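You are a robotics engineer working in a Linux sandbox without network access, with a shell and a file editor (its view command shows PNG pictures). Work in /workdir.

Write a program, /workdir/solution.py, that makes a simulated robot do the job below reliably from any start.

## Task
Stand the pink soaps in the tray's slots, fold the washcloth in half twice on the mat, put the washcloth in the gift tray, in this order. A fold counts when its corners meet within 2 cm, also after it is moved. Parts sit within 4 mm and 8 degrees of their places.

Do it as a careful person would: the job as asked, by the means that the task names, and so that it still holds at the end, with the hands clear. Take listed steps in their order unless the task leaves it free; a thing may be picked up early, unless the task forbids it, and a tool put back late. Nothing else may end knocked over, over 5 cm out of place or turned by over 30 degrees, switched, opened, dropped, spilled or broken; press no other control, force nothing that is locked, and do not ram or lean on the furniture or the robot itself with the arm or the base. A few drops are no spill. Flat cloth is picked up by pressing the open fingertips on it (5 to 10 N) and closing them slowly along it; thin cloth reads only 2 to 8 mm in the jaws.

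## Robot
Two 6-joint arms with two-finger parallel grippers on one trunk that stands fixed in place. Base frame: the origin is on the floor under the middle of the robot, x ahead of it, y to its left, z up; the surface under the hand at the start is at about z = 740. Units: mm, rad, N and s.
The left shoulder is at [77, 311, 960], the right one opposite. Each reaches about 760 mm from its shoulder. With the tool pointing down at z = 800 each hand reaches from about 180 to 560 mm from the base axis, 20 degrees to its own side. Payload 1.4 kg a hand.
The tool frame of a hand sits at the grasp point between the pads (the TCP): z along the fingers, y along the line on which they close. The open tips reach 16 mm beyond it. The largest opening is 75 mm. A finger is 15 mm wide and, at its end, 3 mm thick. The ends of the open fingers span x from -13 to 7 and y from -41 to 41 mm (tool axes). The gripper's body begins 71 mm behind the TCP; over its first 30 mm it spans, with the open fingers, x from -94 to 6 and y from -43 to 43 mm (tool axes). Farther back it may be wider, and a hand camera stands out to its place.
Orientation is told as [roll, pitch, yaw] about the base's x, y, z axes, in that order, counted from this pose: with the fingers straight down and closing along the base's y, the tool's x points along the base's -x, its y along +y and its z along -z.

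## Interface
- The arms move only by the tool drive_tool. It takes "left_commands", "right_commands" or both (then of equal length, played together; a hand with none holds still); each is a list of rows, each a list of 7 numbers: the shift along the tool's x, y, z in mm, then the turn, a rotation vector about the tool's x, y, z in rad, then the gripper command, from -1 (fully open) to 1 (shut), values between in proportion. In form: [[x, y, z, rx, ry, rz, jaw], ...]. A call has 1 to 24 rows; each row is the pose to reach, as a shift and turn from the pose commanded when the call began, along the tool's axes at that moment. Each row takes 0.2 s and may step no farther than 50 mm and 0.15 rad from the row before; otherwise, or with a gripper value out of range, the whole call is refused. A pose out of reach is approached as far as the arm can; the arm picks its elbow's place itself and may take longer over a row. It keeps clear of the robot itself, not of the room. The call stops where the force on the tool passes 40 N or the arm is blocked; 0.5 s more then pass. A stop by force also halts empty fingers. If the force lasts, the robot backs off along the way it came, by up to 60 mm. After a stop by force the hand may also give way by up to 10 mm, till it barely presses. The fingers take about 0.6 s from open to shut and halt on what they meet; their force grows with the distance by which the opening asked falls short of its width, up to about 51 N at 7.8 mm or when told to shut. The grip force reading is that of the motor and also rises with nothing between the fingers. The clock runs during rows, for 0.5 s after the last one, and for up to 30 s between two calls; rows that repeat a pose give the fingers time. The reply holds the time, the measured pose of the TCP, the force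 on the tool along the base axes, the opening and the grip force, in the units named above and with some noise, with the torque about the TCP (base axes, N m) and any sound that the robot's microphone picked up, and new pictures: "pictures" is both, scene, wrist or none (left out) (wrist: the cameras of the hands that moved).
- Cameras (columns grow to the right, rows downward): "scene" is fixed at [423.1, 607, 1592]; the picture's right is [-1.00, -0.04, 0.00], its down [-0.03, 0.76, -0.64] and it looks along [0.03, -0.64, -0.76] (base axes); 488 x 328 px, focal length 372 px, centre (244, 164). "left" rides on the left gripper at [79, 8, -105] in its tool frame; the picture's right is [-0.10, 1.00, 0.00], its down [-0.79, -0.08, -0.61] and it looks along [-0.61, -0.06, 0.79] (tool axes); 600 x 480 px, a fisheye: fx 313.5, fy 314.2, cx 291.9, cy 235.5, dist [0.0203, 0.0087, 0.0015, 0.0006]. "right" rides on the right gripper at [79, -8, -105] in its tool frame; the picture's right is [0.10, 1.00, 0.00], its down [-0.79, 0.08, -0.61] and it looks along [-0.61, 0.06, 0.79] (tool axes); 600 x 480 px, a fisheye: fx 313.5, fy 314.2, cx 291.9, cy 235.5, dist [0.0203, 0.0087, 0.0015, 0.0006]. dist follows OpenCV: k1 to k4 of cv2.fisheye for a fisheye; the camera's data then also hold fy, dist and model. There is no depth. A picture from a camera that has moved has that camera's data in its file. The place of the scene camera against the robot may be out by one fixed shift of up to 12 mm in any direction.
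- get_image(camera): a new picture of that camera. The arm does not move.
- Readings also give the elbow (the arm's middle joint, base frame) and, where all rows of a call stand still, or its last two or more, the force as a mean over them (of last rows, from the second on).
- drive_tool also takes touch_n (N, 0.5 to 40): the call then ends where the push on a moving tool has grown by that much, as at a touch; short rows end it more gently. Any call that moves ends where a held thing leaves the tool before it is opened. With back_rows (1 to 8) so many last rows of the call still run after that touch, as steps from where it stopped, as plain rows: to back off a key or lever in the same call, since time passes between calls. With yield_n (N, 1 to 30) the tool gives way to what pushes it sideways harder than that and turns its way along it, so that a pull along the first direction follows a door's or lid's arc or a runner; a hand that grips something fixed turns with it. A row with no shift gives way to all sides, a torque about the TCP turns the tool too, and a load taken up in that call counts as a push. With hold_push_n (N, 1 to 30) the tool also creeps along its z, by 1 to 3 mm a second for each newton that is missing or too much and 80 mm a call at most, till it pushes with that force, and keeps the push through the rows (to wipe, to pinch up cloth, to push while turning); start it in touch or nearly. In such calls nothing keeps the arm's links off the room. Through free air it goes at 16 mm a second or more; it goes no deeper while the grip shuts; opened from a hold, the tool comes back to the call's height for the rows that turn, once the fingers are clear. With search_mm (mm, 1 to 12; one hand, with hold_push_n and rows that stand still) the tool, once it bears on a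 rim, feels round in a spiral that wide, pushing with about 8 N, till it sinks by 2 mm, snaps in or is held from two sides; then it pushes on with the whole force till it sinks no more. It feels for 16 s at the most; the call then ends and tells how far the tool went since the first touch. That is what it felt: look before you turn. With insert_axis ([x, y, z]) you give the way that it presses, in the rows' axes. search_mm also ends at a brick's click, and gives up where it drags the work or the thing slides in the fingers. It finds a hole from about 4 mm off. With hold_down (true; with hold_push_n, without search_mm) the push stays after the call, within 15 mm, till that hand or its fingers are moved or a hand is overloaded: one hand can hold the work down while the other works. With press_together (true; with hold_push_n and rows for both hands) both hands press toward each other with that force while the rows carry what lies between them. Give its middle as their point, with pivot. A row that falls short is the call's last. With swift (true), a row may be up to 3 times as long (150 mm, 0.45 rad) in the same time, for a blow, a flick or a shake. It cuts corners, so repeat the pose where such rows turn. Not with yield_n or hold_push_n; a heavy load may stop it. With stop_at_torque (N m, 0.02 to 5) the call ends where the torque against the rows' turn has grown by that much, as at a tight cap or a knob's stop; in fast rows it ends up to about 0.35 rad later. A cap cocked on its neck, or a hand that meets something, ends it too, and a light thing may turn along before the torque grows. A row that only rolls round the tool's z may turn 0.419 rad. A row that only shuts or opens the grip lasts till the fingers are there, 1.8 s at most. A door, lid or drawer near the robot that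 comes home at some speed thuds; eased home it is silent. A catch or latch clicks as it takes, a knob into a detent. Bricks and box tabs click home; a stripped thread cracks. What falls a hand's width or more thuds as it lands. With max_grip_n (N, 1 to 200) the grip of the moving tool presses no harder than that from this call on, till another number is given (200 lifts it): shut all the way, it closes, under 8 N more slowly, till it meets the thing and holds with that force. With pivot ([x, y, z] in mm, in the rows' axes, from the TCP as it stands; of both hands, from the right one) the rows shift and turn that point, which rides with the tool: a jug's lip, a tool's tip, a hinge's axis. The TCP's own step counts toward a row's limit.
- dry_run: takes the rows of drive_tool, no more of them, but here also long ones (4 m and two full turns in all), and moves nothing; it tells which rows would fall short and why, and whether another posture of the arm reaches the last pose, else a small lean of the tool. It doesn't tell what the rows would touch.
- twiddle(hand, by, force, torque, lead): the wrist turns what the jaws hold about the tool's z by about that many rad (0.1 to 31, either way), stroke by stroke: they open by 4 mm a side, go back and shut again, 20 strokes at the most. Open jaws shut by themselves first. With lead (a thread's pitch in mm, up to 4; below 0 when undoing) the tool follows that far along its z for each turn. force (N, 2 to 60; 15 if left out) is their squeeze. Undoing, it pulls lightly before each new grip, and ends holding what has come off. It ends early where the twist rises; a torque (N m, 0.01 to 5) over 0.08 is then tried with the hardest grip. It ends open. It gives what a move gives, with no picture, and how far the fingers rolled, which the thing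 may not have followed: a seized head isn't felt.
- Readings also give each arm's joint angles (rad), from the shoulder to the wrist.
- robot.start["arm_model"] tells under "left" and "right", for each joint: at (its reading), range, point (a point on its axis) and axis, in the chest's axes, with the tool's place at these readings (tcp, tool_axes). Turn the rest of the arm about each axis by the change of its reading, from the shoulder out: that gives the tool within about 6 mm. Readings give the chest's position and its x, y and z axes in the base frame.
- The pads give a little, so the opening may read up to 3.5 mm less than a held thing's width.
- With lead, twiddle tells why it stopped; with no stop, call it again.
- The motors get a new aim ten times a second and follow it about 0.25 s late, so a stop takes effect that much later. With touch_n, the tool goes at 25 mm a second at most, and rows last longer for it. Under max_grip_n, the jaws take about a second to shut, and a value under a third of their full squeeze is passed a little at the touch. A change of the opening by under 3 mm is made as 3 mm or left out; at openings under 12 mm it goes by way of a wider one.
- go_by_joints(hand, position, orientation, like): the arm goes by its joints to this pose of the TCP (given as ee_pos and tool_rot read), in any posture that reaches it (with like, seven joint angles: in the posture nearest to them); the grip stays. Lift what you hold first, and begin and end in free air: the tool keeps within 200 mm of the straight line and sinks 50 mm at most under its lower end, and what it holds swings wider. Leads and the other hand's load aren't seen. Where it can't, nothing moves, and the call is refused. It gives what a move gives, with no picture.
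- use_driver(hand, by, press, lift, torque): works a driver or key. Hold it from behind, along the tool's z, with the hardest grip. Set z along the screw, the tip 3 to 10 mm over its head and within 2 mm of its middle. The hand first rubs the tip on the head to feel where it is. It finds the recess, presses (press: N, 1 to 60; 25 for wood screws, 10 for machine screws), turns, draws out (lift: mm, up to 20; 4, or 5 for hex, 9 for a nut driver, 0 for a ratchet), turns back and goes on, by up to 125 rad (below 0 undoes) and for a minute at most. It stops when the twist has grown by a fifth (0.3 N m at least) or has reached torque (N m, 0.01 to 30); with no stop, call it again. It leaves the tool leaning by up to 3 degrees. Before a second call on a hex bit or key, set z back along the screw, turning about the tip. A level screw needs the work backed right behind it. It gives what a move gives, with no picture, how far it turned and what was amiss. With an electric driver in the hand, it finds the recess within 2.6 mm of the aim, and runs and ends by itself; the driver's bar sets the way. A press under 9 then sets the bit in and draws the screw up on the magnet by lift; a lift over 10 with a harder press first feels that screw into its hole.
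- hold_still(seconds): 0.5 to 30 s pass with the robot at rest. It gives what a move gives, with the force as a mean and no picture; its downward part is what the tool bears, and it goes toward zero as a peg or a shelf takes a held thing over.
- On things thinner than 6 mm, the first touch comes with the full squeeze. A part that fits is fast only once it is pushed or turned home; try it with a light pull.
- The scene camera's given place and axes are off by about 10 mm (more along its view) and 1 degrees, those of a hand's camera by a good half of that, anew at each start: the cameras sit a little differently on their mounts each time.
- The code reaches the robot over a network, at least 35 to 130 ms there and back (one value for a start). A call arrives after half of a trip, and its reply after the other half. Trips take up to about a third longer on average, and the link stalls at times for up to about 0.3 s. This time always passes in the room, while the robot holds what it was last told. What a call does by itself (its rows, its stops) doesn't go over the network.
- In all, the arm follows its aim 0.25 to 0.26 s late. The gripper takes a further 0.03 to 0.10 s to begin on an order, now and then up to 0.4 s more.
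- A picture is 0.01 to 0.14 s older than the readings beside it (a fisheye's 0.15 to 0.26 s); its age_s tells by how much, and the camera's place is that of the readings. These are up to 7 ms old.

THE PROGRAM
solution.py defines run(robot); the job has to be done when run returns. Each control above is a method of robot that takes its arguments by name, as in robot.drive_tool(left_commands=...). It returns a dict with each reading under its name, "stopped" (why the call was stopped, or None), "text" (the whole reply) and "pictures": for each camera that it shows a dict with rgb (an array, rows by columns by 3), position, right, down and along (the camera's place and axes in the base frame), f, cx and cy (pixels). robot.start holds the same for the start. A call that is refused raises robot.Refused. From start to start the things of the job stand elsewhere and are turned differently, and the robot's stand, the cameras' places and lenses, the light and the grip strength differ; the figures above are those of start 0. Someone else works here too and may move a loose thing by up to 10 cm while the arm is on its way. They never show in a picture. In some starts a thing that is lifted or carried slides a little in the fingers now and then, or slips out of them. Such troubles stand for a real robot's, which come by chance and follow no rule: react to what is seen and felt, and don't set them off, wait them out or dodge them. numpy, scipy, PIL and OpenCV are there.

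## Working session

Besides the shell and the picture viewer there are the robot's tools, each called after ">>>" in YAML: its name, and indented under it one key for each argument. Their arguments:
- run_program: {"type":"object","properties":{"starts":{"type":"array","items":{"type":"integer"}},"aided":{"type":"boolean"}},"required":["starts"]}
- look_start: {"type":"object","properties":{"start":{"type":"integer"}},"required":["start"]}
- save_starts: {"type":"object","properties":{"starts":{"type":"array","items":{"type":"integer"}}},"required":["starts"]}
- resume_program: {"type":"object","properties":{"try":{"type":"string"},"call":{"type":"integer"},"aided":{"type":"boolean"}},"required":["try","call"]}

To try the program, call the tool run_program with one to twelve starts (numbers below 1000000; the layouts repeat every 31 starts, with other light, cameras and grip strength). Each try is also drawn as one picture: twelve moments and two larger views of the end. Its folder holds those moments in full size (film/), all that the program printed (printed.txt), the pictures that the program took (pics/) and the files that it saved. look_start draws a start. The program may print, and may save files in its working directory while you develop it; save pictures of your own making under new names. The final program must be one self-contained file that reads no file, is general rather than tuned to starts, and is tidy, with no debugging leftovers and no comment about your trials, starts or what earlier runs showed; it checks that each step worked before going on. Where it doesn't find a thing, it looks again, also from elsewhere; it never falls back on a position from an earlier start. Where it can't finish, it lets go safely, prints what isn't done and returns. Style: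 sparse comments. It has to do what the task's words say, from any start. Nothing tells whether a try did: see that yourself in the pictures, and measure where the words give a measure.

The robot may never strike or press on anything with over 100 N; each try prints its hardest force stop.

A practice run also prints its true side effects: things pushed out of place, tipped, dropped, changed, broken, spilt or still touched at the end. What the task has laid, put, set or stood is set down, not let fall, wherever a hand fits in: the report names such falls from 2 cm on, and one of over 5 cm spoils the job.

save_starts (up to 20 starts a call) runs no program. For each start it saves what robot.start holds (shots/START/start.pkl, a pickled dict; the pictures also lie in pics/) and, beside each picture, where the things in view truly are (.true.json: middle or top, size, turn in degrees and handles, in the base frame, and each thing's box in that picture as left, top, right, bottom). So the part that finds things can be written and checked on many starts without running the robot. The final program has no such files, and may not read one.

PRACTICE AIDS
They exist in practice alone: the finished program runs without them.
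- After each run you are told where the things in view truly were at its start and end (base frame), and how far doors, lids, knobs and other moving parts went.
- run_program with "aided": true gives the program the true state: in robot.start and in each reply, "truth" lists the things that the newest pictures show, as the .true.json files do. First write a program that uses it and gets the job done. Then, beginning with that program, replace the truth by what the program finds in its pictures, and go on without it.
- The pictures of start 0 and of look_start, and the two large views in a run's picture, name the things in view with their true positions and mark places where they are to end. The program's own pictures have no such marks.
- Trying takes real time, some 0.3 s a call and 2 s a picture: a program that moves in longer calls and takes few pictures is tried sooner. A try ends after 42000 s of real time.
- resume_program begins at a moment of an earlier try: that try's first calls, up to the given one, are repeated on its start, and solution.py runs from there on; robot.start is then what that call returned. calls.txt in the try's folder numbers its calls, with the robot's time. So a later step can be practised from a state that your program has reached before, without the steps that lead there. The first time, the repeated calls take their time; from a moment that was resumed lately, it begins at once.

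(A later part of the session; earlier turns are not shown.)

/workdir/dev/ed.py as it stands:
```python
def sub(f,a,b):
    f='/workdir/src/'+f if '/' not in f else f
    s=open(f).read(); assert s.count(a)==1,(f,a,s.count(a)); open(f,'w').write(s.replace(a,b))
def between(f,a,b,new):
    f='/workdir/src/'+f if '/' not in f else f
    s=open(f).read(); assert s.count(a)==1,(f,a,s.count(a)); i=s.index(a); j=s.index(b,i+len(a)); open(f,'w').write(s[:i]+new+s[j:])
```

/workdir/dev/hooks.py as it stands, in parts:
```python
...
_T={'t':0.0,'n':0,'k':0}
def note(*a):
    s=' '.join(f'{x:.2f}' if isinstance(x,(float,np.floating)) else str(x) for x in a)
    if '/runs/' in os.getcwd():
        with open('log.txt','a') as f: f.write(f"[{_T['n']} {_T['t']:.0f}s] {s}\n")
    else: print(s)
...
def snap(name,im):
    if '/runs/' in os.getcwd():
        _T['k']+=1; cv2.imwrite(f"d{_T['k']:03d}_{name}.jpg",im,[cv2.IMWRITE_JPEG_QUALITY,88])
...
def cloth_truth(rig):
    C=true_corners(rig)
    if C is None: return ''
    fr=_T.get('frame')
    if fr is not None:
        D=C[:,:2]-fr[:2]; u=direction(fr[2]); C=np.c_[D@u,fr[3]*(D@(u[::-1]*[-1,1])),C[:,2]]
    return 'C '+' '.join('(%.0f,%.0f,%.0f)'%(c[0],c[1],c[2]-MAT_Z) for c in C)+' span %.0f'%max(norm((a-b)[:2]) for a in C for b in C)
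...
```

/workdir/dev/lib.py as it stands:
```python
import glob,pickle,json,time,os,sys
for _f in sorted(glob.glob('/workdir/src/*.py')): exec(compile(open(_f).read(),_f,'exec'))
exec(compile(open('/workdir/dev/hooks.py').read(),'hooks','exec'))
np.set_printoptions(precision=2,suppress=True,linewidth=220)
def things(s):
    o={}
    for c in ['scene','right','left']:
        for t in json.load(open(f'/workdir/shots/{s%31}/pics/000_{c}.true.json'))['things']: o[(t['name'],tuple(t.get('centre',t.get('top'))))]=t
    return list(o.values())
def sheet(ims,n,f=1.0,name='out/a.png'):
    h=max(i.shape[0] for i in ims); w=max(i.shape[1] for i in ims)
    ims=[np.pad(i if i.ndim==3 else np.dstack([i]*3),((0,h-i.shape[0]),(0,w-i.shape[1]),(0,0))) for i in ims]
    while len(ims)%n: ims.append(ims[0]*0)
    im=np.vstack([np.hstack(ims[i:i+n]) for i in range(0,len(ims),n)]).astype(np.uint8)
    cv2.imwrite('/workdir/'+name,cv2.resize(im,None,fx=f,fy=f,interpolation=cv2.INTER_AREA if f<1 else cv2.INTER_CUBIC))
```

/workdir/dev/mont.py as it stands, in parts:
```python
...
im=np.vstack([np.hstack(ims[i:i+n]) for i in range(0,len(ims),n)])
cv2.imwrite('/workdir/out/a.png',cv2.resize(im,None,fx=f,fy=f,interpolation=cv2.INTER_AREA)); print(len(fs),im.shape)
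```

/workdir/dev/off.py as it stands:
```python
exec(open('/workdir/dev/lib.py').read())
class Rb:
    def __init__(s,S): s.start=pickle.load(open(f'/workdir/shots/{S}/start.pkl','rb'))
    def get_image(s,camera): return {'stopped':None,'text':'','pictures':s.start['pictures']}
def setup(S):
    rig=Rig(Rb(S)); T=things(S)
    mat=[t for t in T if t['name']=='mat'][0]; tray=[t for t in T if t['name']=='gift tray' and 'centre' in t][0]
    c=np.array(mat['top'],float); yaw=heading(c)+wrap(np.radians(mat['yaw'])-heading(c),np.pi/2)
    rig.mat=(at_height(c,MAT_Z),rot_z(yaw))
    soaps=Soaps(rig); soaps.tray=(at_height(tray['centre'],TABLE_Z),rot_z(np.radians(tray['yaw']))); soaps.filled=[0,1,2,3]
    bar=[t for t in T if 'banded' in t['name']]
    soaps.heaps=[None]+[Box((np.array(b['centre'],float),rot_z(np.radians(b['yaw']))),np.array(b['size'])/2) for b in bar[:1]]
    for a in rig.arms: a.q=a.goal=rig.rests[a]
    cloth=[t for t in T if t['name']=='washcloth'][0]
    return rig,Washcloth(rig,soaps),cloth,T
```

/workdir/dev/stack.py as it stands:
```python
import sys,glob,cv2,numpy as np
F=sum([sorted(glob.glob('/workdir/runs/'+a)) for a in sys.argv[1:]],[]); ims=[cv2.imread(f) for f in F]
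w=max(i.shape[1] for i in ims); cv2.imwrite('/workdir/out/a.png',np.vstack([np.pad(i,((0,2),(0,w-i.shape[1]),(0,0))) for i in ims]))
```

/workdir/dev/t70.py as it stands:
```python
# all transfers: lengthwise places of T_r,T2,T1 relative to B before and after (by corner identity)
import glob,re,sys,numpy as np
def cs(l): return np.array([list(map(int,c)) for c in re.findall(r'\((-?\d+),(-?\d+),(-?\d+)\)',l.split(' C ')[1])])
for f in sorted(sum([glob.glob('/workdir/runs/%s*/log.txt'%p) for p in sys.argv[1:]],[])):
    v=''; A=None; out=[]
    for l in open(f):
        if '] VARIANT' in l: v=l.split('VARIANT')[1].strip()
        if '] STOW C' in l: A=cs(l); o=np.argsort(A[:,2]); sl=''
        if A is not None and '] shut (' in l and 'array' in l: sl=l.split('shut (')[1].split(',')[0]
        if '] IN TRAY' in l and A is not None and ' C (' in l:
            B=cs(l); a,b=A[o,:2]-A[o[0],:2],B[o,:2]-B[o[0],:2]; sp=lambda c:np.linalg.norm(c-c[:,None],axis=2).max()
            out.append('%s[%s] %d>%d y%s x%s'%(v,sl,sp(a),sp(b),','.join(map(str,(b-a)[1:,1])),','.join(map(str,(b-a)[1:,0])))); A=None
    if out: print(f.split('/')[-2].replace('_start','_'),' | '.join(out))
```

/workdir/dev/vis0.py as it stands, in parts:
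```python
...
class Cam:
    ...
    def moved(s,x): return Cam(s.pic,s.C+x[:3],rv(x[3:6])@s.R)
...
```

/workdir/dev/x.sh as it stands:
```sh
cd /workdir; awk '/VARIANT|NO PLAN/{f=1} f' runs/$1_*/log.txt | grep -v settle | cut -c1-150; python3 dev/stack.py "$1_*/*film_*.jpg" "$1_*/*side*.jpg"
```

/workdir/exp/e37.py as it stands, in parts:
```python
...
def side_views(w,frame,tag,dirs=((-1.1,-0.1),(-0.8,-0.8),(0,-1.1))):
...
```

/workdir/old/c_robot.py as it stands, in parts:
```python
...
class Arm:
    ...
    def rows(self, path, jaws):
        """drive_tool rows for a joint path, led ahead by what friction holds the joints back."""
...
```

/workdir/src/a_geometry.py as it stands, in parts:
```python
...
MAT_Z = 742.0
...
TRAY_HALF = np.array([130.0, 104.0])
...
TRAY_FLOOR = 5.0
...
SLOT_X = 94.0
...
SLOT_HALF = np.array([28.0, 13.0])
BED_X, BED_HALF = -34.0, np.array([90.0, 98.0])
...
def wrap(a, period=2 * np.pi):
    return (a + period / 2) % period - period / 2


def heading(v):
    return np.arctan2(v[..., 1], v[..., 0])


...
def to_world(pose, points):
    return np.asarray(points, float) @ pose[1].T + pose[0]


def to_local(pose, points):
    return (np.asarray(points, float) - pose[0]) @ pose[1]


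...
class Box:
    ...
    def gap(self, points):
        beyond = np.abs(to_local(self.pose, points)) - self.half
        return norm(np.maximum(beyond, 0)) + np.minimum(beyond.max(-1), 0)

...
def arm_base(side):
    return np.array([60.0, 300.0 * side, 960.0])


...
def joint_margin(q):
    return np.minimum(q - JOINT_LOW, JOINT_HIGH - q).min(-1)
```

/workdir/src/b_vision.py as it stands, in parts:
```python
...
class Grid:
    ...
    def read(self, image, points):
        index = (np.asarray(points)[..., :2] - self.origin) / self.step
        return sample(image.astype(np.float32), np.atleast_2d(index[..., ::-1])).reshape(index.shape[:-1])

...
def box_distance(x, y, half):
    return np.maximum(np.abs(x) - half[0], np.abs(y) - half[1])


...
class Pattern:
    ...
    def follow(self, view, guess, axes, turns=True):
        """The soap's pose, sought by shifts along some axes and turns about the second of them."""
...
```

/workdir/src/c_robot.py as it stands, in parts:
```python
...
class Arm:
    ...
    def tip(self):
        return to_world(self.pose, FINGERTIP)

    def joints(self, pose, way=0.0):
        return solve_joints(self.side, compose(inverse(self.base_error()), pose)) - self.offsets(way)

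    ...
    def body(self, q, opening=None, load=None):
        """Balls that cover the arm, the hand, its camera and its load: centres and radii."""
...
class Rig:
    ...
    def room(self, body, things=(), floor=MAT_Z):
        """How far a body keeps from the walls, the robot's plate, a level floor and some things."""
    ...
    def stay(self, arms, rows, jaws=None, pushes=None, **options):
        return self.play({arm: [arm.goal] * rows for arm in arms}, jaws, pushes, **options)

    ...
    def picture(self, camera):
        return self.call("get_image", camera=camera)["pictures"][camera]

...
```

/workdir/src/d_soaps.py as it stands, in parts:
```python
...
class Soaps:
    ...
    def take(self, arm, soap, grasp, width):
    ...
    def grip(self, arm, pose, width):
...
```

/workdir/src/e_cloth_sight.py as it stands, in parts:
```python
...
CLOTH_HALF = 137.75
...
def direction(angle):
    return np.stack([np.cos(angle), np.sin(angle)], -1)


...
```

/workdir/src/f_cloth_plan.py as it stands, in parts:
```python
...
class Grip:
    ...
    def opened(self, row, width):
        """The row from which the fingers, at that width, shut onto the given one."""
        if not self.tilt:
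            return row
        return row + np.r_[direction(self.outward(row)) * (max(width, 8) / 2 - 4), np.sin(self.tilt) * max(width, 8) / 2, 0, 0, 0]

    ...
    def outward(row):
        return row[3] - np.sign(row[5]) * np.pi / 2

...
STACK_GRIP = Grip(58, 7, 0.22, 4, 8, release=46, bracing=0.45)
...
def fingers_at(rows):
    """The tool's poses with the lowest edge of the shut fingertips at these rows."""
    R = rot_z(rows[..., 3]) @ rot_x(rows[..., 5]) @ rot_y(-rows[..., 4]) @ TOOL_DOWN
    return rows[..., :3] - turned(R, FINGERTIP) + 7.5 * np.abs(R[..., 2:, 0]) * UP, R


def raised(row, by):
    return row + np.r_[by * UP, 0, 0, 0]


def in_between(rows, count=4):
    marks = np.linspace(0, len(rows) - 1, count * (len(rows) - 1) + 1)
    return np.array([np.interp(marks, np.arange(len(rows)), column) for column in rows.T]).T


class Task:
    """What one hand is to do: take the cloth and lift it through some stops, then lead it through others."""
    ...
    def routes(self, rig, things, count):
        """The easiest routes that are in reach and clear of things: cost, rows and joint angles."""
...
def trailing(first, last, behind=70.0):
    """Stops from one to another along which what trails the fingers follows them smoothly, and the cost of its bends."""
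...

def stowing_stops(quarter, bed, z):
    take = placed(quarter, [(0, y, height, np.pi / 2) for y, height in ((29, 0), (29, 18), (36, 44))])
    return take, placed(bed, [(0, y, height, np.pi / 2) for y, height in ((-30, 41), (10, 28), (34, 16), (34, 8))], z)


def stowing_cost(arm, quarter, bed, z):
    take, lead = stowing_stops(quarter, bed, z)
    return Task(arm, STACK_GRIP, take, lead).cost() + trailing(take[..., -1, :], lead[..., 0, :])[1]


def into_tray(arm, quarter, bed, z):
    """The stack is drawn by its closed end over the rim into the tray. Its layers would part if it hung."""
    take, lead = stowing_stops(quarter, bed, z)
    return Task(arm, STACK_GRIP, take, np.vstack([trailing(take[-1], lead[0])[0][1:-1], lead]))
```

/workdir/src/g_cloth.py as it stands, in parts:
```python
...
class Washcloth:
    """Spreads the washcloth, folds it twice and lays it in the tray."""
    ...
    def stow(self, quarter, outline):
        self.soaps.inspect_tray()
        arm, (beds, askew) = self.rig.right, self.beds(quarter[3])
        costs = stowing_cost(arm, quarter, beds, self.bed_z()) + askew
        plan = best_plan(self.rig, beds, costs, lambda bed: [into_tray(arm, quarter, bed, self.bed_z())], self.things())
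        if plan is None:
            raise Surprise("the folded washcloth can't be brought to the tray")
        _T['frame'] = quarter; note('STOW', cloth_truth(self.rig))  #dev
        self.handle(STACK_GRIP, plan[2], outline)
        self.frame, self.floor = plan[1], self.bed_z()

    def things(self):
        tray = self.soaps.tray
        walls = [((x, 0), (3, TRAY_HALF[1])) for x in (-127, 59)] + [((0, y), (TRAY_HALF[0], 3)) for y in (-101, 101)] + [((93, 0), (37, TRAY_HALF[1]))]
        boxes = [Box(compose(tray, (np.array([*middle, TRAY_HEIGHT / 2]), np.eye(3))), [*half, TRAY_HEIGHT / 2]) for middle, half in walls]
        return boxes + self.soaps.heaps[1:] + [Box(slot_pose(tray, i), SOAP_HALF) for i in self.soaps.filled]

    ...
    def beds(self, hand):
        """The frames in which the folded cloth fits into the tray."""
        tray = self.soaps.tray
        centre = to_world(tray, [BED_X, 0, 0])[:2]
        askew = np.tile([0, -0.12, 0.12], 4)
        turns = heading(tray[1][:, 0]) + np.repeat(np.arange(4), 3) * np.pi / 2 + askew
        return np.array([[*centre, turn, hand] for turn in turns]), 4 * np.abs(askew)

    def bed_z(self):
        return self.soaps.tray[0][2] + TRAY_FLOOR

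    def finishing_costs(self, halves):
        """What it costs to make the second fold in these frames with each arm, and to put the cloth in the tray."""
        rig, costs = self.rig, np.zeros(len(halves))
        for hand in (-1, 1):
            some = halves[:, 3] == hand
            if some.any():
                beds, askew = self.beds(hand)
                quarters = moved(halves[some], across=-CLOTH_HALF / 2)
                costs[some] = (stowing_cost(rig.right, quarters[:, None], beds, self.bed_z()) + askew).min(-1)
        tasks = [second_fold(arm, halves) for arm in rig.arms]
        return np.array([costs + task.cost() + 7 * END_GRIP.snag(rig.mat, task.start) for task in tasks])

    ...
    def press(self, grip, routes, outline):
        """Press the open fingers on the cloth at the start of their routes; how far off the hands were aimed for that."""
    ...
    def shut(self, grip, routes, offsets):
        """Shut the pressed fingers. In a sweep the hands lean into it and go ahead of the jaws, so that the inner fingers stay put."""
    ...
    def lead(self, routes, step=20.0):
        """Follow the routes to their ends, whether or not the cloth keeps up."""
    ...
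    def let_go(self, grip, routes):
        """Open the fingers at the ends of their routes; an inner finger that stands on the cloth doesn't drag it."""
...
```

```bash
cd /workdir && cat > dev/t71.py <<'EOF'
exec(open('/workdir/dev/off.py').read()); note=lambda *a:None
for S,h in ((1,(-55,36,-180,1)),(3,(-107,36,0,-1)),(6,(-68,36,0,-1)),(7,(10,62,0,-1)),(14,(-94,36,-180,1)),(19,(-68,36,0,-1)),(22,(-3,49,60,-1)),(28,(-94,49,0,-1))):
    rig,w,_,_=setup(S); arm=rig.right; G=STACK_GRIP
    half=np.r_[to_world(rig.mat,[*h[:2],0])[:2],np.radians(h[2])+heading(rig.mat[1][:,0]),h[3]]
    q=moved(half,across=-CLOTH_HALF/2); beds,askew=w.beds(q[3]); c=stowing_cost(arm,q,beds,w.bed_z())+askew
    t=into_tray(arm,q,beds[c.argmin()],w.bed_z()); costs=t.take_costs[:,None]+G.change+t.lead_costs
    a,b=np.unravel_index(costs.argmin(),costs.shape); rows=np.vstack([t.take[a],t.lead[b]])
    bearing=np.unwrap(heading(rows[:,:2]-arm_base(arm.side)[:2])); rows[:,3]=bearing+wrap(rows[:,3]-bearing)
    start=G.opened(rows[0],G.opening); qq=arm.joints(fingers_at(np.vstack([raised(start,70),start,rows,raised(rows[-1],70)])))
    cc,r=arm.body(qq,G.opening)
    print(S,'bed',c.argmin(),c.min().round(1),costs.min().round(1),'margin',(joint_margin(qq)*100).round().astype(int).tolist())
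    print('   room',rig.room((cc,r),w.things(),floor=0).round().astype(int).tolist(),'none',rig.room((cc,r),[],floor=0).round().astype(int).min(),'gap',rig.gap({**rig.rests,arm:qq}).min().round())
EOF
python3 dev/t71.py; sed -n 15,30p src/a_geometry.py
```

```text
1 bed 3 1.6 0.1 margin [107, 114, 111, 111, 112, 116, 102, 85, 69, 48, 47, 74, 66, 60, 61, 48]
   room [6, 1, 1, 1, 1, 59, 75, 39, 1, -12, 1, 37, 44, 18, 15, 53] none 1 gap 236.0
3 bed 9 0.5 0.3 margin [111, 104, 113, 114, 114, 100, 96, 99, 108, 115, 109, 93, 80, 65, 66, 54]
   room [35, 35, 35, 35, 35, 53, 78, 46, 0, -2, 4, 36, 44, 18, 14, 48] none 35 gap 293.0
6 bed 11 2.7 0.3 margin [109, 102, 109, 110, 110, 118, 118, 94, 64, 48, 72, 115, 117, 118, 118, 110]
   room [74, 74, 74, 74, 74, 88, 64, 19, 0, -5, -1, 37, 43, 16, 12, 47] none 47 gap 359.0
7 bed 9 0.1 0.0 margin [52, 64, 51, 49, 49, 74, 81, 86, 89, 91, 93, 93, 94, 96, 98, 76]
   room [62, 56, 50, 52, 56, 66, 72, 42, 0, -4, 4, 37, 44, 17, 15, 37] none 37 gap 375.0
14 bed 3 0.3 0.0 margin [95, 112, 109, 108, 102, 106, 104, 100, 93, 84, 75, 66, 60, 57, 59, 38]
   room [12, -19, -19, -19, -19, 5, 36, 46, 1, -1, 5, 37, 44, 17, 15, 52] none -19 gap 248.0
19 bed 9 0.7 0.5 margin [109, 103, 113, 113, 112, 96, 90, 94, 105, 107, 99, 90, 65, 44, 45, 32]
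   room [63, 66, 68, 64, 63, 80, 93, 54, 4, -5, 3, 36, 44, 17, 14, 23] none 23 gap 295.0
22 bed 9 1.0 0.0 margin [56, 78, 82, 77, 68, 74, 78, 81, 83, 87, 91, 79, 79, 79, 79, 76]
   room [85, 77, 77, 80, 83, 85, 69, 28, -2, -3, 0, 6, 19, 17, 15, 45] none 6 gap 508.0
28 bed 9 0.3 0.0 margin [64, 84, 80, 75, 70, 82, 89, 91, 89, 81, 69, 52, 47, 43, 46, 25]
   room [68, 53, 53, 53, 55, 52, 52, 40, 3, -9, 4, 37, 44, 17, 15, 31] none 31 gap 257.0
MAT_Z = 742.0
MAT_HALF = 170.0
# The bench in the mat's frame: its front edge, and the walls behind it and on its right.
BENCH_FRONT, BENCH_BACK, BENCH_RIGHT = -190.0, 510.0, -470.0
TRAY_HALF = np.array([130.0, 104.0])
TRAY_HEIGHT = 30.0
TRAY_FLOOR = 5.0
TRAY_WALL = 6.0
SLOT_X = 94.0
SLOT_YS = (-75.0, -25.0, 25.0, 75.0)
SLOT_HALF = np.array([28.0, 13.0])
BED_X, BED_HALF = -34.0, np.array([90.0, 98.0])
SOAP_HALF = np.array([27.0, 12.0, 27.0])
SOAP_ROUNDING = 2.0
FINGER_REACH = 16.0
FULL_OPENING = 75.0
```

```bash
cd /workdir && cat > dev/t72.py <<'EOF'
exec(open('/workdir/dev/off.py').read())
ims=[]
for S in range(31):
    rig,w,_,_=setup(S); im=np.full((190,230,3),255,np.uint8); tray=w.soaps.tray
    def px(P): L=to_local(rig.mat,P); return np.int32(np.c_[60-L[...,1].ravel()/3.2+5,110-L[...,0].ravel()/3.2])
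    def rect(pose,c,h,col,t=1): cv2.polylines(im,[px(to_world(pose,np.array([[c[0]+a*h[0],c[1]+b*h[1],0] for a,b in ((1,1),(1,-1),(-1,-1),(-1,1))])))],True,col,t)
    rect(rig.mat,(0,0),(170,170),(0,0,0)); rect(tray,(0,0),TRAY_HALF,(0,80,160)); rect(tray,(94,0),(27,87),(200,100,255),2); rect(rig.mat,(160,0),(350,470),(160,160,160))
    for a in rig.arms: cv2.circle(im,tuple(map(int,px(arm_base(a.side)[None])[0])),4,(255,0,0),-1)
    cv2.putText(im,str(S),(2,14),0,0.5,(0,0,255),1); ims.append(im)
ims+=[0*ims[0]+255]*5
cv2.imwrite('/workdir/out/a.png',np.vstack([np.hstack(ims[i:i+6]) for i in range(0,36,6)]))
EOF
python3 dev/t72.py
```

```text
(no output)
```

View /workdir/out/a.png

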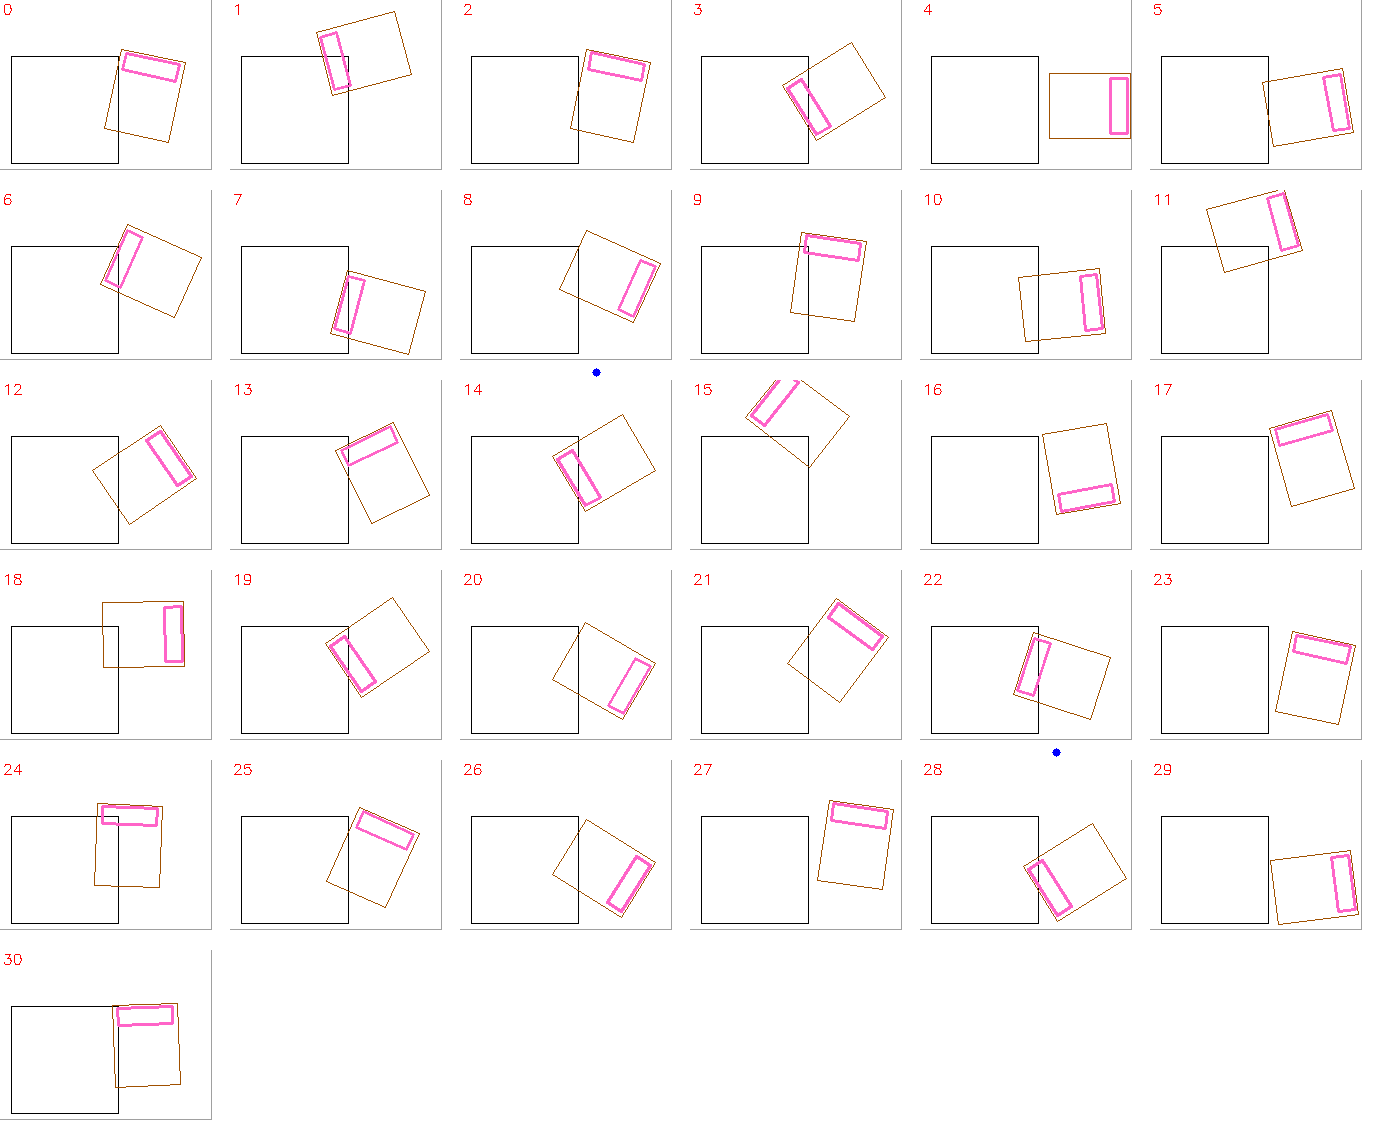

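```bash
cd /workdir && python3 - <<'EOF'
exec(open('dev/ed.py').read())
between('f_cloth_plan.py','def into_tray(','\n\n\n','''def into_tray(arm, quarter, bed, tray):
    """The stack is drawn by its closed end over the rim or the soaps into the tray. Its layers would part if it hung."""
    take, lead = stowing_stops(quarter, bed, tray)
    way = trailing(take[-1], lead[0])[0][1:-1]
    x, y, _ = to_local(tray, way[:, :3]).T
    way[:, 2] += np.interp(box_distance(x - SLOT_X, y, [SLOT_HALF[0], BED_HALF[1]]), [55, 90], [28, 0])
    return Task(arm, STACK_GRIP, take, np.vstack([way, lead]))''')
sub('f_cloth_plan.py','def stowing_stops(quarter, bed, z):','def stowing_stops(quarter, bed, tray):')
sub('f_cloth_plan.py','(34, 16), (34, 8))], z)','(34, 16), (34, 8))], tray[0][2] + TRAY_FLOOR)')
sub('f_cloth_plan.py','''def stowing_cost(arm, quarter, bed, z):
    take, lead = stowing_stops(quarter, bed, z)''','''def stowing_cost(arm, quarter, bed, tray):
    take, lead = stowing_stops(quarter, bed, tray)''')
sub('g_cloth.py','stowing_cost(arm, quarter, beds, self.bed_z())','stowing_cost(arm, quarter, beds, self.soaps.tray)')
sub('g_cloth.py','into_tray(arm, quarter, bed, self.bed_z())','into_tray(arm, quarter, bed, self.soaps.tray)')
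sub('g_cloth.py','quarters[:, None], beds, self.bed_z())','quarters[:, None], beds, self.soaps.tray)')
s=open('dev/t26.py').read().replace('w.bed_z()','w.soaps.tray'); open('dev/t26.py','w').write(s)
s=open('dev/t71.py').read().replace('w.bed_z()','w.soaps.tray'); open('dev/t71.py','w').write(s)
EOF
grep -n "def box_distance" -A4 src/a_geometry.py; python3 dev/t71.py; python3 dev/t26.py 1 14 | sed 's/best.*f1/f1/'; cat exp/e31.py exp/e30.py
```

```text
1 bed 3 1.6 0.1 margin [107, 114, 111, 111, 112, 116, 102, 83, 60, 41, 40, 74, 66, 60, 61, 48]
   room [6, 1, 1, 1, 1, 59, 75, 42, 11, 8, 24, 37, 44, 18, 15, 53] none 1 gap 236.0
3 bed 9 0.5 0.3 margin [111, 104, 113, 114, 114, 100, 96, 99, 112, 115, 100, 93, 80, 65, 66, 54]
   room [35, 35, 35, 35, 35, 53, 78, 48, 9, 9, 23, 36, 44, 18, 14, 48] none 35 gap 293.0
6 bed 11 2.7 0.3 margin [109, 102, 109, 110, 110, 118, 115, 88, 59, 42, 67, 115, 117, 118, 118, 110]
   room [74, 74, 74, 74, 74, 88, 69, 35, 12, 9, 22, 37, 43, 16, 12, 47] none 47 gap 359.0
7 bed 9 0.1 0.0 margin [52, 64, 51, 49, 49, 74, 81, 85, 81, 82, 84, 93, 94, 96, 98, 76]
   room [62, 56, 50, 52, 56, 66, 72, 43, 11, 11, 23, 37, 44, 17, 15, 37] none 37 gap 375.0
14 bed 3 0.3 0.0 margin [95, 112, 109, 108, 102, 106, 104, 99, 83, 75, 66, 66, 60, 57, 59, 38]
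   room [12, -19, -19, -19, -19, 5, 36, 47, 10, 10, 22, 37, 44, 17, 15, 52] none -19 gap 248.0
19 bed 9 0.7 0.5 margin [109, 103, 113, 113, 112, 96, 90, 94, 108, 107, 99, 90, 65, 44, 45, 32]
   room [63, 66, 68, 64, 63, 80, 93, 54, 13, 9, 23, 36, 44, 17, 14, 23] none 23 gap 295.0
22 bed 9 1.0 0.0 margin [56, 78, 82, 77, 68, 74, 78, 73, 74, 76, 81, 79, 79, 79, 79, 76]
   room [85, 77, 77, 80, 83, 85, 69, 35, 8, 8, 21, 6, 19, 17, 15, 45] none 6 gap 508.0
28 bed 9 0.3 0.0 margin [64, 84, 80, 75, 70, 82, 89, 91, 79, 71, 60, 52, 47, 43, 46, 25]
   room [68, 53, 53, 53, 55, 52, 52, 40, 15, 8, 22, 37, 44, 17, 15, 31] none 31 gap 257.0
1 f1 ([-55, 36, -180, -1], -1, 2.3) f2 ('l', 1.6) off 3 stow 1.6 (1.6, [0, 40, 49, 15], [10, 20]) 13s
14 f1 ([-94, 36, -180, -1], -1, 0.8) f2 ('l', 0.3) off 3 stow 0.3 (0.3, [0, 19, 29, 31], [-10, 10]) 15s
_T['no redo']=True
def run(robot):
    try:
        rig,w=cloth_only(robot)
        for i in range(5):
            try:
                _T['frame']=w.frame
                o=w.look(None if w.frame is None else w.frame[:2],190,MAT_Z+3)
                if w.frame is not None:
                    stops,side=rim(FLAT,4,8); fr,miss=o.fit(np.r_[o.centre,w.frame[2:]],stops)
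                    _T['frame']=fr; note('WHOLE',fr,[np.percentile(miss[side==k],[5,50,95]).round().tolist() for k in range(4)],cloth_truth(rig))
                if i<4: w.spread(o)
            except Surprise as s: note('SURPRISE',s)
    except Trouble as t: note('TROUBLE',t)
```

```bash
cd /workdir && cat exp/e37.py > exp/e38.py; cat >> exp/e38.py <<'EOF'
_T['no redo']=True
def handle(self,grip,routes,outline):
    rig=self.rig; self.shut(grip,routes,self.press(grip,routes,outline))
    if grip is not STACK_GRIP:
        self.lead(routes); self.let_go(grip,routes); return
    (arm,rows),=routes.items(); ims=[]; hand=self.frame[3]
    def pic(tag):
        im=rig.picture(arm.name)['rgb'][:,:,::-1][70:330,140:460]
        im=np.ascontiguousarray(np.clip(im*(200/np.percentile(im,90)),0,255).astype(np.uint8)); cv2.putText(im,tag,(3,14),0,0.5,(0,0,255),1); ims.append(im)
    def at(row):
        out=grip.outward(row); _T['frame']=np.r_[row[:2]-34*direction(out),out-hand*np.pi/2,hand]; note('  at',round(arm.tip[2]-MAT_Z),cloth_truth(rig))
    pic('shut'); rig.stay([arm],1,pushes={arm:np.zeros(3)})
    marks=[0,2,4,6,8,9,10,12]
    for a,b in zip(marks,marks[1:]):
        rig.follow({arm:zip(*fingers_at(in_between(rows[a:b+1],3)[1:]))},20); at(rows[b])
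        if b!=10: pic('h%.0f'%(arm.tip[2]-MAT_Z))
    self.let_go(grip,routes); pic('end'); at(rows[-1])
    snap('film_',np.vstack([np.hstack(ims[i:i+4]) for i in range(0,len(ims),4)]))
    self.floor=self.bed_z(); side_views(self,_T['frame'],'tray',((-1.1,-0.1),(0,-1.1)))
Washcloth.handle=handle
EOF
python3 dev/build.py exp/e38.py
```

```text
(no output)
```

>>> run_program:
  starts: [31,36,38,51]
  aided: true

```text
start 31: the program ran to its end; ended at 1403 s after 713 calls; force stops 1, the hardest at 49 N; side effects: none; picture: runs/073_start31/film.png
truly, at the start (base frame, mm): gift tray middle [533.0, -296.0, 756.0], turned -12.0 degrees; guest soap middle [344.0, 283.0, 767.0], turned -115.0 degrees; guest soap middle [536.0, 206.0, 767.0], turned -7.0 degrees; guest soap middle [369.0, 190.0, 767.0], turned -35.0 degrees; guest soap middle [522.0, 152.0, 767.0], turned 161.0 degrees; washcloth middle [441.0, -27.0, 760.0], its own corners [[454.0, -25.0, 745.0], [529.0, -109.0, 745.0], [321.0, -20.0, 745.0], [446.0, 112.0, 746.0]], 40% lying open; mat top [488.0, -40.0, 742.0], turned -90.0 degrees; gift tray top [500.0, -289.0, 746.0], turned -12.0 degrees; brown mailer right front ear middle [369.0, 433.0, 741.0], turned to -0.0 degrees (shut 90.0, open 0.0); brown mailer front wall middle [368.0, 540.0, 741.0], turned to 0.0 degrees (shut 90.0, open 0.0); brown mailer right outer wall middle [447.0, 424.0, 741.0], turned to -0.0 degrees (shut 90.0, open 0.0); brown mailer right wall top middle [447.0, 393.0, 741.0], turned to -0.0 degrees (shut 90.0, open 0.0); brown mailer middle [447.0, 540.0, 741.0], turned -90.0 degrees; brown mailer right inner wall middle [447.0, 363.0, 741.0], turned to -0.0 degrees (shut 90.0, open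 0.0); brown mailer left front ear middle [369.0, 647.0, 741.0], turned to -0.0 degrees (shut 90.0, open 0.0); banded soap bar middle [448.0, 270.0, 755.0], turned -4.0 degrees
truly, at the end (base frame, mm): gift tray middle [533.0, -296.0, 756.0], turned -12.0 degrees; guest soap middle [641.0, -242.0, 774.0], turned 168.0 degrees; guest soap middle [608.0, -388.0, 772.0], turned -12.0 degrees; guest soap middle [619.0, -339.0, 773.0], turned -12.0 degrees; guest soap middle [629.0, -291.0, 773.0], turned 168.0 degrees; washcloth middle [447.0, 102.0, 754.0], its own corners [[388.0, 168.0, 743.0], [388.0, 171.0, 748.0], [396.0, 182.0, 753.0], [386.0, 169.0, 768.0]], 27% lying open; mat top [488.0, -40.0, 742.0], turned -90.0 degrees; gift tray top [500.0, -289.0, 746.0], turned -12.0 degrees; brown mailer right front ear middle [369.0, 433.0, 741.0], turned to -0.0 degrees (shut 90.0, open 0.0); brown mailer front wall middle [368.0, 540.0, 741.0], turned to 0.0 degrees (shut 90.0, open 0.0); brown mailer right wall top middle [447.0, 393.0, 741.0], turned to -0.0 degrees (shut 90.0, open 0.0); brown mailer right inner wall middle [447.0, 363.0, 741.0], turned to -0.0 degrees (shut 90.0, open 0.0); brown mailer right outer wall middle [447.0, 424.0, 741.0], turned to -0.0 degrees (shut 90.0, open 0.0); banded soap bar middle [448.0, 270.0, 755.0], turned -4.0 degrees; brown mailer middle [447.0, 540.0, 741.0], turned -90.0 degrees; brown mailer right back ear middle [525.0, 433.0, 741.0], turned to 0.0 degrees (shut 90.0, open 0.0)
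truly, parts that move: brown mailer right front ear turns from 90 (shut) to 0 (open) degrees: -0 at the start, -0 to -0 on the way, -0 at the end; brown mailer front wall turns from 90 (shut) to 0 (open) degrees: 0 at the start, 0 to 0 on the way, 0 at the end; brown mailer right outer wall turns from 90 (shut) to 0 (open) degrees: -0 at the start, -0 to -0 on the way, -0 at the end; brown mailer right wall top turns from 90 (shut) to 0 (open) degrees: -0 at the start, -0 to -0 on the way, -0 at the end; brown mailer right inner wall turns from 90 (shut) to 0 (open) degrees: -0 at the start, -0 to -0 on the way, -0 at the end; brown mailer left front ear turns from 90 (shut) to 0 (open) degrees: -0 at the start, -0 to -0 on the way, -0 at the end; brown mailer right back ear turns from 90 (shut) to 0 (open) degrees: 0 at the start, 0 to 0 on the way, 0 at the end; brown mailer right lid wing turns from 90 (shut) to 0 (open) degrees: 0 at the start, 0 to 0 on the way, 0 at the end
Not done: folding the washcloth, laying it in the tray (would unfold).

start 36: the program ran to its end; ended at 794 s after 453 calls; force stops 0; side effects: none; picture: runs/073_start36/film.png
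truly, at the start (base frame, mm): gift tray middle [495.0, -287.0, 756.0], turned -80.0 degrees; guest soap middle [343.0, 256.0, 767.0], turned -88.0 degrees; guest soap middle [411.0, 240.0, 767.0], turned -92.0 degrees; guest soap middle [487.0, 257.0, 767.0], turned -4.0 degrees; guest soap middle [579.0, 298.0, 767.0], turned -169.0 degrees; washcloth middle [422.0, 40.0, 760.0], its own corners [[472.0, 52.0, 745.0], [494.0, -48.0, 745.0], [294.0, 36.0, 742.0], [412.0, 183.0, 746.0]], 41% lying open; mat top [488.0, 10.0, 742.0], turned -90.0 degrees; gift tray top [489.0, -254.0, 746.0], turned -80.0 degrees; brown mailer right front ear middle [370.0, 483.0, 741.0], turned to -0.0 degrees (shut 90.0, open 0.0); brown mailer front wall middle [369.0, 590.0, 741.0], turned to 0.0 degrees (shut 90.0, open 0.0); brown mailer right outer wall middle [447.0, 474.0, 741.0], turned to -0.0 degrees (shut 90.0, open 0.0); brown mailer right wall top middle [447.0, 443.0, 741.0], turned to -0.0 degrees (shut 90.0, open 0.0); brown mailer right inner wall middle [447.0, 413.0, 741.0], turned to -0.0 degrees (shut 90.0, open 0.0); banded soap bar middle [448.0, 320.0, 755.0], turned -4.0 degrees; brown mailer middle [447.0, 590.0, 741.0], turned -90.0 degrees; brown mailer left front ear middle [370.0, 697.0, 741.0], turned to -0.0 degrees (shut 90.0, open 0.0)
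truly, at the end (base frame, mm): gift tray middle [499.0, -312.0, 755.0], turned -80.0 degrees; guest soap middle [588.0, -391.0, 772.0], turned 100.0 degrees; guest soap middle [491.0, -408.0, 772.0], turned 100.0 degrees; guest soap middle [539.0, -399.0, 772.0], turned 100.0 degrees; guest soap middle [440.0, -417.0, 772.0], turned 100.0 degrees; washcloth middle [485.0, -252.0, 760.0], its own corners [[410.0, -207.0, 765.0], [413.0, -202.0, 774.0], [402.0, -227.0, 772.0], [405.0, -205.0, 758.0]], 25% lying open; mat top [488.0, 10.0, 742.0], turned -90.0 degrees; gift tray top [493.0, -278.0, 745.0], turned -80.0 degrees; brown mailer right front ear middle [370.0, 483.0, 741.0], turned to -0.0 degrees (shut 90.0, open 0.0); banded soap bar middle [448.0, 320.0, 755.0], turned -4.0 degrees; brown mailer right inner wall middle [447.0, 413.0, 741.0], turned to -0.0 degrees (shut 90.0, open 0.0); brown mailer right wall top middle [447.0, 443.0, 741.0], turned to -0.0 degrees (shut 90.0, open 0.0); brown mailer right outer wall middle [447.0, 474.0, 741.0], turned to -0.0 degrees (shut 90.0, open 0.0); brown mailer front wall middle [369.0, 590.0, 741.0], turned to 0.0 degrees (shut 90.0, open 0.0); brown mailer middle [447.0, 590.0, 741.0], turned -90.0 degrees; brown mailer right back ear middle [525.0, 482.0, 741.0], turned to 0.0 degrees (shut 90.0, open 0.0)
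truly, parts that move: brown mailer right front ear turns from 90 (shut) to 0 (open) degrees: -0 at the start, -0 to -0 on the way, -0 at the end; brown mailer front wall turns from 90 (shut) to 0 (open) degrees: 0 at the start, 0 to 0 on the way, 0 at the end; brown mailer right outer wall turns from 90 (shut) to 0 (open) degrees: -0 at the start, -0 to -0 on the way, -0 at the end; brown mailer right wall top turns from 90 (shut) to 0 (open) degrees: -0 at the start, -0 to -0 on the way, -0 at the end; brown mailer right inner wall turns from 90 (shut) to 0 (open) degrees: -0 at the start, -0 to -0 on the way, -0 at the end; brown mailer left front ear turns from 90 (shut) to 0 (open) degrees: -0 at the start, -0 to -0 on the way, -0 at the end; brown mailer right back ear turns from 90 (shut) to 0 (open) degrees: 0 at the start, 0 to 0 on the way, 0 at the end; brown mailer right lid wing turns from 90 (shut) to 0 (open) degrees: 0 at the start, 0 to 0 on the way, 0 at the end
Not done: folding the washcloth, laying it in the tray (would unfold).

start 38: the program ran to its end; ended at 360 s after 187 calls; force stops 0; side effects: none; picture: runs/073_start38/film.png
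truly, at the start (base frame, mm): gift tray middle [449.0, -356.0, 756.0], turned 75.0 degrees; guest soap middle [344.0, 201.0, 767.0], turned 61.0 degrees; guest soap middle [479.0, 119.0, 767.0], turned 144.0 degrees; guest soap middle [377.0, 120.0, 767.0], turned -49.0 degrees; guest soap middle [700.0, 112.0, 767.0], turned -26.0 degrees; washcloth middle [374.0, -91.0, 757.0], its own corners [[392.0, -96.0, 744.0], [461.0, -188.0, 745.0], [288.0, -112.0, 677.0], [361.0, 46.0, 746.0]], 39% lying open; mat top [488.0, -90.0, 742.0], turned -90.0 degrees; gift tray top [441.0, -389.0, 746.0], turned 75.0 degrees; brown mailer right front ear middle [370.0, 383.0, 741.0], turned to -0.0 degrees (shut 90.0, open 0.0); brown mailer front wall middle [369.0, 490.0, 741.0], turned to 0.0 degrees (shut 90.0, open 0.0); brown mailer right outer wall middle [447.0, 374.0, 741.0], turned to -0.0 degrees (shut 90.0, open 0.0); brown mailer middle [447.0, 490.0, 741.0], turned -90.0 degrees; brown mailer right wall top middle [447.0, 343.0, 741.0], turned to -0.0 degrees (shut 90.0, open 0.0); brown mailer left front ear middle [370.0, 597.0, 741.0], turned to -0.0 degrees (shut 90.0, open 0.0); brown mailer right inner wall middle [447.0, 313.0, 741.0], turned to -0.0 degrees (shut 90.0, open 0.0); brown mailer left outer wall middle [447.0, 606.0, 741.0], turned to -0.0 degrees (shut 90.0, open 0.0)
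truly, at the end (base frame, mm): gift tray middle [449.0, -356.0, 756.0], turned 75.0 degrees; guest soap middle [545.0, -286.0, 774.0], turned 75.0 degrees; guest soap middle [449.0, -260.0, 774.0], turned 75.0 degrees; guest soap middle [497.0, -273.0, 774.0], turned -105.0 degrees; guest soap middle [408.0, -30.0, 760.0], turned -50.0 degrees; washcloth middle [372.0, -92.0, 756.0], its own corners [[392.0, -96.0, 744.0], [461.0, -188.0, 745.0], [289.0, -114.0, 676.0], [361.0, 46.0, 746.0]], 40% lying open; mat top [488.0, -90.0, 742.0], turned -90.0 degrees; gift tray top [440.0, -389.0, 746.0], turned 75.0 degrees; brown mailer right front ear middle [370.0, 383.0, 741.0], turned to -0.0 degrees (shut 90.0, open 0.0); brown mailer front wall middle [369.0, 490.0, 741.0], turned to 0.0 degrees (shut 90.0, open 0.0); brown mailer right outer wall middle [447.0, 374.0, 741.0], turned to -0.0 degrees (shut 90.0, open 0.0); brown mailer right wall top middle [447.0, 343.0, 741.0], turned to -0.0 degrees (shut 90.0, open 0.0); brown mailer right inner wall middle [447.0, 313.0, 741.0], turned to -0.0 degrees (shut 90.0, open 0.0); brown mailer middle [447.0, 490.0, 741.0], turned -90.0 degrees; brown mailer left front ear middle [370.0, 597.0, 741.0], turned to -0.0 degrees (shut 90.0, open 0.0); banded soap bar middle [448.0, 220.0, 755.0], turned -4.0 degrees
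truly, parts that move: brown mailer right front ear turns from 90 (shut) to 0 (open) degrees: -0 at the start, -0 to -0 on the way, -0 at the end; brown mailer front wall turns from 90 (shut) to 0 (open) degrees: 0 at the start, 0 to 0 on the way, 0 at the end; brown mailer right outer wall turns from 90 (shut) to 0 (open) degrees: -0 at the start, -0 to -0 on the way, -0 at the end; brown mailer right wall top turns from 90 (shut) to 0 (open) degrees: -0 at the start, -0 to -0 on the way, -0 at the end; brown mailer left front ear turns from 90 (shut) to 0 (open) degrees: -0 at the start, -0 to -0 on the way, -0 at the end; brown mailer right inner wall turns from 90 (shut) to 0 (open) degrees: -0 at the start, -0 to -0 on the way, -0 at the end; brown mailer left outer wall turns from 90 (shut) to 0 (open) degrees: -0 at the start, -0 to -0 on the way, -0 at the end; brown mailer right back ear turns from 90 (shut) to 0 (open) degrees: 0 at the start, 0 to 0 on the way, 0 at the end
Not done: standing the soaps in the slots, folding the washcloth, laying it in the tray (no soap can be brought to the slots that are still empty).

start 51: the program ran to its end; ended at 646 s after 370 calls; force stops 0; side effects: none; picture: runs/073_start51/film.png
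truly, at the start (base frame, mm): gift tray middle [516.0, -243.0, 756.0], turned -120.0 degrees; guest soap middle [408.0, 233.0, 767.0], turned -107.0 degrees; guest soap middle [639.0, 231.0, 767.0], turned 157.0 degrees; guest soap middle [473.0, 234.0, 767.0], turned -81.0 degrees; guest soap middle [552.0, 321.0, 767.0], turned 103.0 degrees; washcloth middle [441.0, 23.0, 760.0], its own corners [[454.0, 25.0, 745.0], [529.0, -59.0, 745.0], [321.0, 30.0, 745.0], [446.0, 162.0, 746.0]], 40% lying open; mat top [488.0, 10.0, 742.0], turned -90.0 degrees; gift tray top [533.0, -213.0, 747.0], turned -120.0 degrees; brown mailer right front ear middle [370.0, 483.0, 741.0], turned to -0.0 degrees (shut 90.0, open 0.0); brown mailer front wall middle [369.0, 590.0, 741.0], turned to 0.0 degrees (shut 90.0, open 0.0); brown mailer right outer wall middle [447.0, 474.0, 741.0], turned to -0.0 degrees (shut 90.0, open 0.0); brown mailer right wall top middle [447.0, 443.0, 741.0], turned to -0.0 degrees (shut 90.0, open 0.0); brown mailer right inner wall middle [447.0, 413.0, 741.0], turned to -0.0 degrees (shut 90.0, open 0.0); brown mailer middle [447.0, 590.0, 741.0], turned -90.0 degrees; brown mailer left front ear middle [370.0, 697.0, 741.0], turned to -0.0 degrees (shut 90.0, open 0.0); banded soap bar middle [448.0, 320.0, 755.0], turned -4.0 degrees
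truly, at the end (base frame, mm): gift tray middle [516.0, -243.0, 757.0], turned -120.0 degrees; guest soap middle [490.0, -336.0, 772.0], turned -119.0 degrees; guest soap middle [403.0, -286.0, 772.0], turned -120.0 degrees; guest soap middle [534.0, -361.0, 772.0], turned -120.0 degrees; guest soap middle [447.0, -311.0, 772.0], turned 60.0 degrees; washcloth middle [372.0, 128.0, 755.0], its own corners [[307.0, 194.0, 753.0], [316.0, 202.0, 758.0], [305.0, 188.0, 766.0], [303.0, 191.0, 743.0]], 26% lying open; mat top [488.0, 10.0, 742.0], turned -90.0 degrees; gift tray top [532.0, -213.0, 747.0], turned -120.0 degrees; brown mailer right front ear middle [370.0, 483.0, 741.0], turned to -0.0 degrees (shut 90.0, open 0.0); banded soap bar middle [448.0, 320.0, 755.0], turned -4.0 degrees; brown mailer right inner wall middle [447.0, 413.0, 741.0], turned to -0.0 degrees (shut 90.0, open 0.0); brown mailer right wall top middle [447.0, 443.0, 741.0], turned to -0.0 degrees (shut 90.0, open 0.0); brown mailer right outer wall middle [447.0, 474.0, 741.0], turned to -0.0 degrees (shut 90.0, open 0.0); brown mailer front wall middle [369.0, 590.0, 741.0], turned to 0.0 degrees (shut 90.0, open 0.0); brown mailer middle [447.0, 590.0, 741.0], turned -90.0 degrees; brown mailer right back ear middle [525.0, 482.0, 741.0], turned to 0.0 degrees (shut 90.0, open 0.0)
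truly, parts that move: brown mailer right front ear turns from 90 (shut) to 0 (open) degrees: -0 at the start, -0 to -0 on the way, -0 at the end; brown mailer front wall turns from 90 (shut) to 0 (open) degrees: 0 at the start, 0 to 0 on the way, 0 at the end; brown mailer right outer wall turns from 90 (shut) to 0 (open) degrees: -0 at the start, -0 to -0 on the way, -0 at the end; brown mailer right wall top turns from 90 (shut) to 0 (open) degrees: -0 at the start, -0 to -0 on the way, -0 at the end; brown mailer right inner wall turns from 90 (shut) to 0 (open) degrees: -0 at the start, -0 to -0 on the way, -0 at the end; brown mailer left front ear turns from 90 (shut) to 0 (open) degrees: -0 at the start, -0 to -0 on the way, -0 at the end; brown mailer right back ear turns from 90 (shut) to 0 (open) degrees: 0 at the start, 0 to 0 on the way, 0 at the end; brown mailer right lid wing turns from 90 (shut) to 0 (open) degrees: 0 at the start, 0 to 0 on the way, 0 at the end
Not done: folding the washcloth, laying it in the tray (would unfold).
```

```bash
cd /workdir; python3 dev/sum.py 073; python3 dev/t70.py 073; for s in 31 36 38 51; do echo == $s; awk '/STOW/{f=1} f' runs/073_start$s/log.txt | grep -E "STOW|shut| at |IN TRAY|!" | cut -c1-150; done
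```

```text
073_31 ! <a soap slipped out of the fingers> soaps@220/409s Sx2 D S D S D S Dx5 S ! S F1@583 ! ~ F2 Q18 <a corner of the washcloth can't be mad> Q18 (20.6) ~ (18.7) ~ (18.9) ~ (18.4) TROUBLE would unfold
073_36 soaps@191/365s Sx2 F1@251 ! ~x3 F2 Q16 (11.8) stow16@380 T20 (24.1) ~ (21.0) TROUBLE would unfold
073_38 ! <a soap slipped out of the fingers> ! <a soap slipped out of the fingers> TROUBLE no soap can be brought to the slots that are still e
073_51 ! <a soap slipped out of the fingers> soaps@224/399s S F1@262 ~ F2 Q19 (18.4) ~ (18.7) ~ (19.6) TROUBLE would unfold
073_36 [8.5] 17>19 y11,13,12 x0,0,-6
== 31
== 36
[380 699s] STOW C (-60,-72,16) (-57,-74,22) (-65,-59,28) (-66,-66,4) span 16
[387 710s] shut (8.5, array([-6.14, -3.94])) C (-60,-72,16) (-57,-74,22) (-63,-53,28) (-66,-66,4) span 21
[391 713s]   at 39 C (-62,-66,16) (-59,-68,21) (-68,-49,28) (-67,-64,4) span 21
[394 715s]   at 42 C (-60,-64,15) (-57,-68,21) (-66,-49,27) (-65,-64,4) span 21
[397 717s]   at 42 C (-61,-66,15) (-58,-69,21) (-67,-51,27) (-66,-65,4) span 21
[400 719s]   at 45 C (-64,-75,15) (-61,-79,21) (-69,-59,26) (-70,-75,4) span 21
[403 721s]   at 46 C (-64,-71,13) (-61,-75,17) (-72,-53,31) (-70,-74,3) span 24
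[406 722s]   at 32 C (-71,-54,50) (-69,-55,56) (-81,-30,53) (-78,-62,41) span 32
[408 724s]   at 20 C (-69,-60,36) (-66,-60,47) (-80,-46,38) (-75,-65,33) span 20
[414 729s]   at 87 C (-69,-59,34) (-66,-59,45) (-79,-44,37) (-76,-64,31) span 20
[436 767s] IN TRAY [ 479.66 -245.76    0.26   -1.  ] C (-61,-61,34) (-58,-61,45) (-72,-47,37) (-67,-66,31) span 20
[439 772s]   plan <<run_path>.Task object at 0x7fe9ed56c8d0> cost 0.80 0.00 [('right', [[58.0, 0.0], [58.0, 0.0]])]
== 38
== 51
```

```bash
cd /workdir; dev/x.sh 073 >/dev/null; python3 dev/stack.py '073_start36/*film_*.jpg' '073_start36/*side*.jpg'; grep -nE "tray" runs/073_start36/log.txt | cut -c1-170 | tail -12
```

```text
44:[108 208s] tray seen [ 1.91 -1.01 -0.57 -0.   -0.26 -0.11] 186 206
69:[141 273s] tray seen [ 0.74 -2.18  0.33 -0.16  0.11 -0.1 ] 205 226
95:[175 337s] tray seen [ 0.85 -2.15  0.08 -0.12  0.17 -0.11] 148 164
105:[190 362s] tray [ 489.94 -283.52  742.12  -79.89] 391 478 [0, 1, 2, 3]
107:[192 365s]   tray? 0 3385
115:[216 415s]   tray? 15 118
124:[240 460s]   tray? 0 236
142:[277 527s]   tray? 0 1394
172:[358 666s]   tray? 0 3205
182:[378 694s] tray [ 489.2  -282.82  742.25  -80.18] 334 451 [0, 1, 2, 3]
196:[419 737s]   tray? 433 1628
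201:[427 750s] tray [ 494.55 -308.62  741.47  -79.65] 293 479 [0, 1, 2, 3]
```

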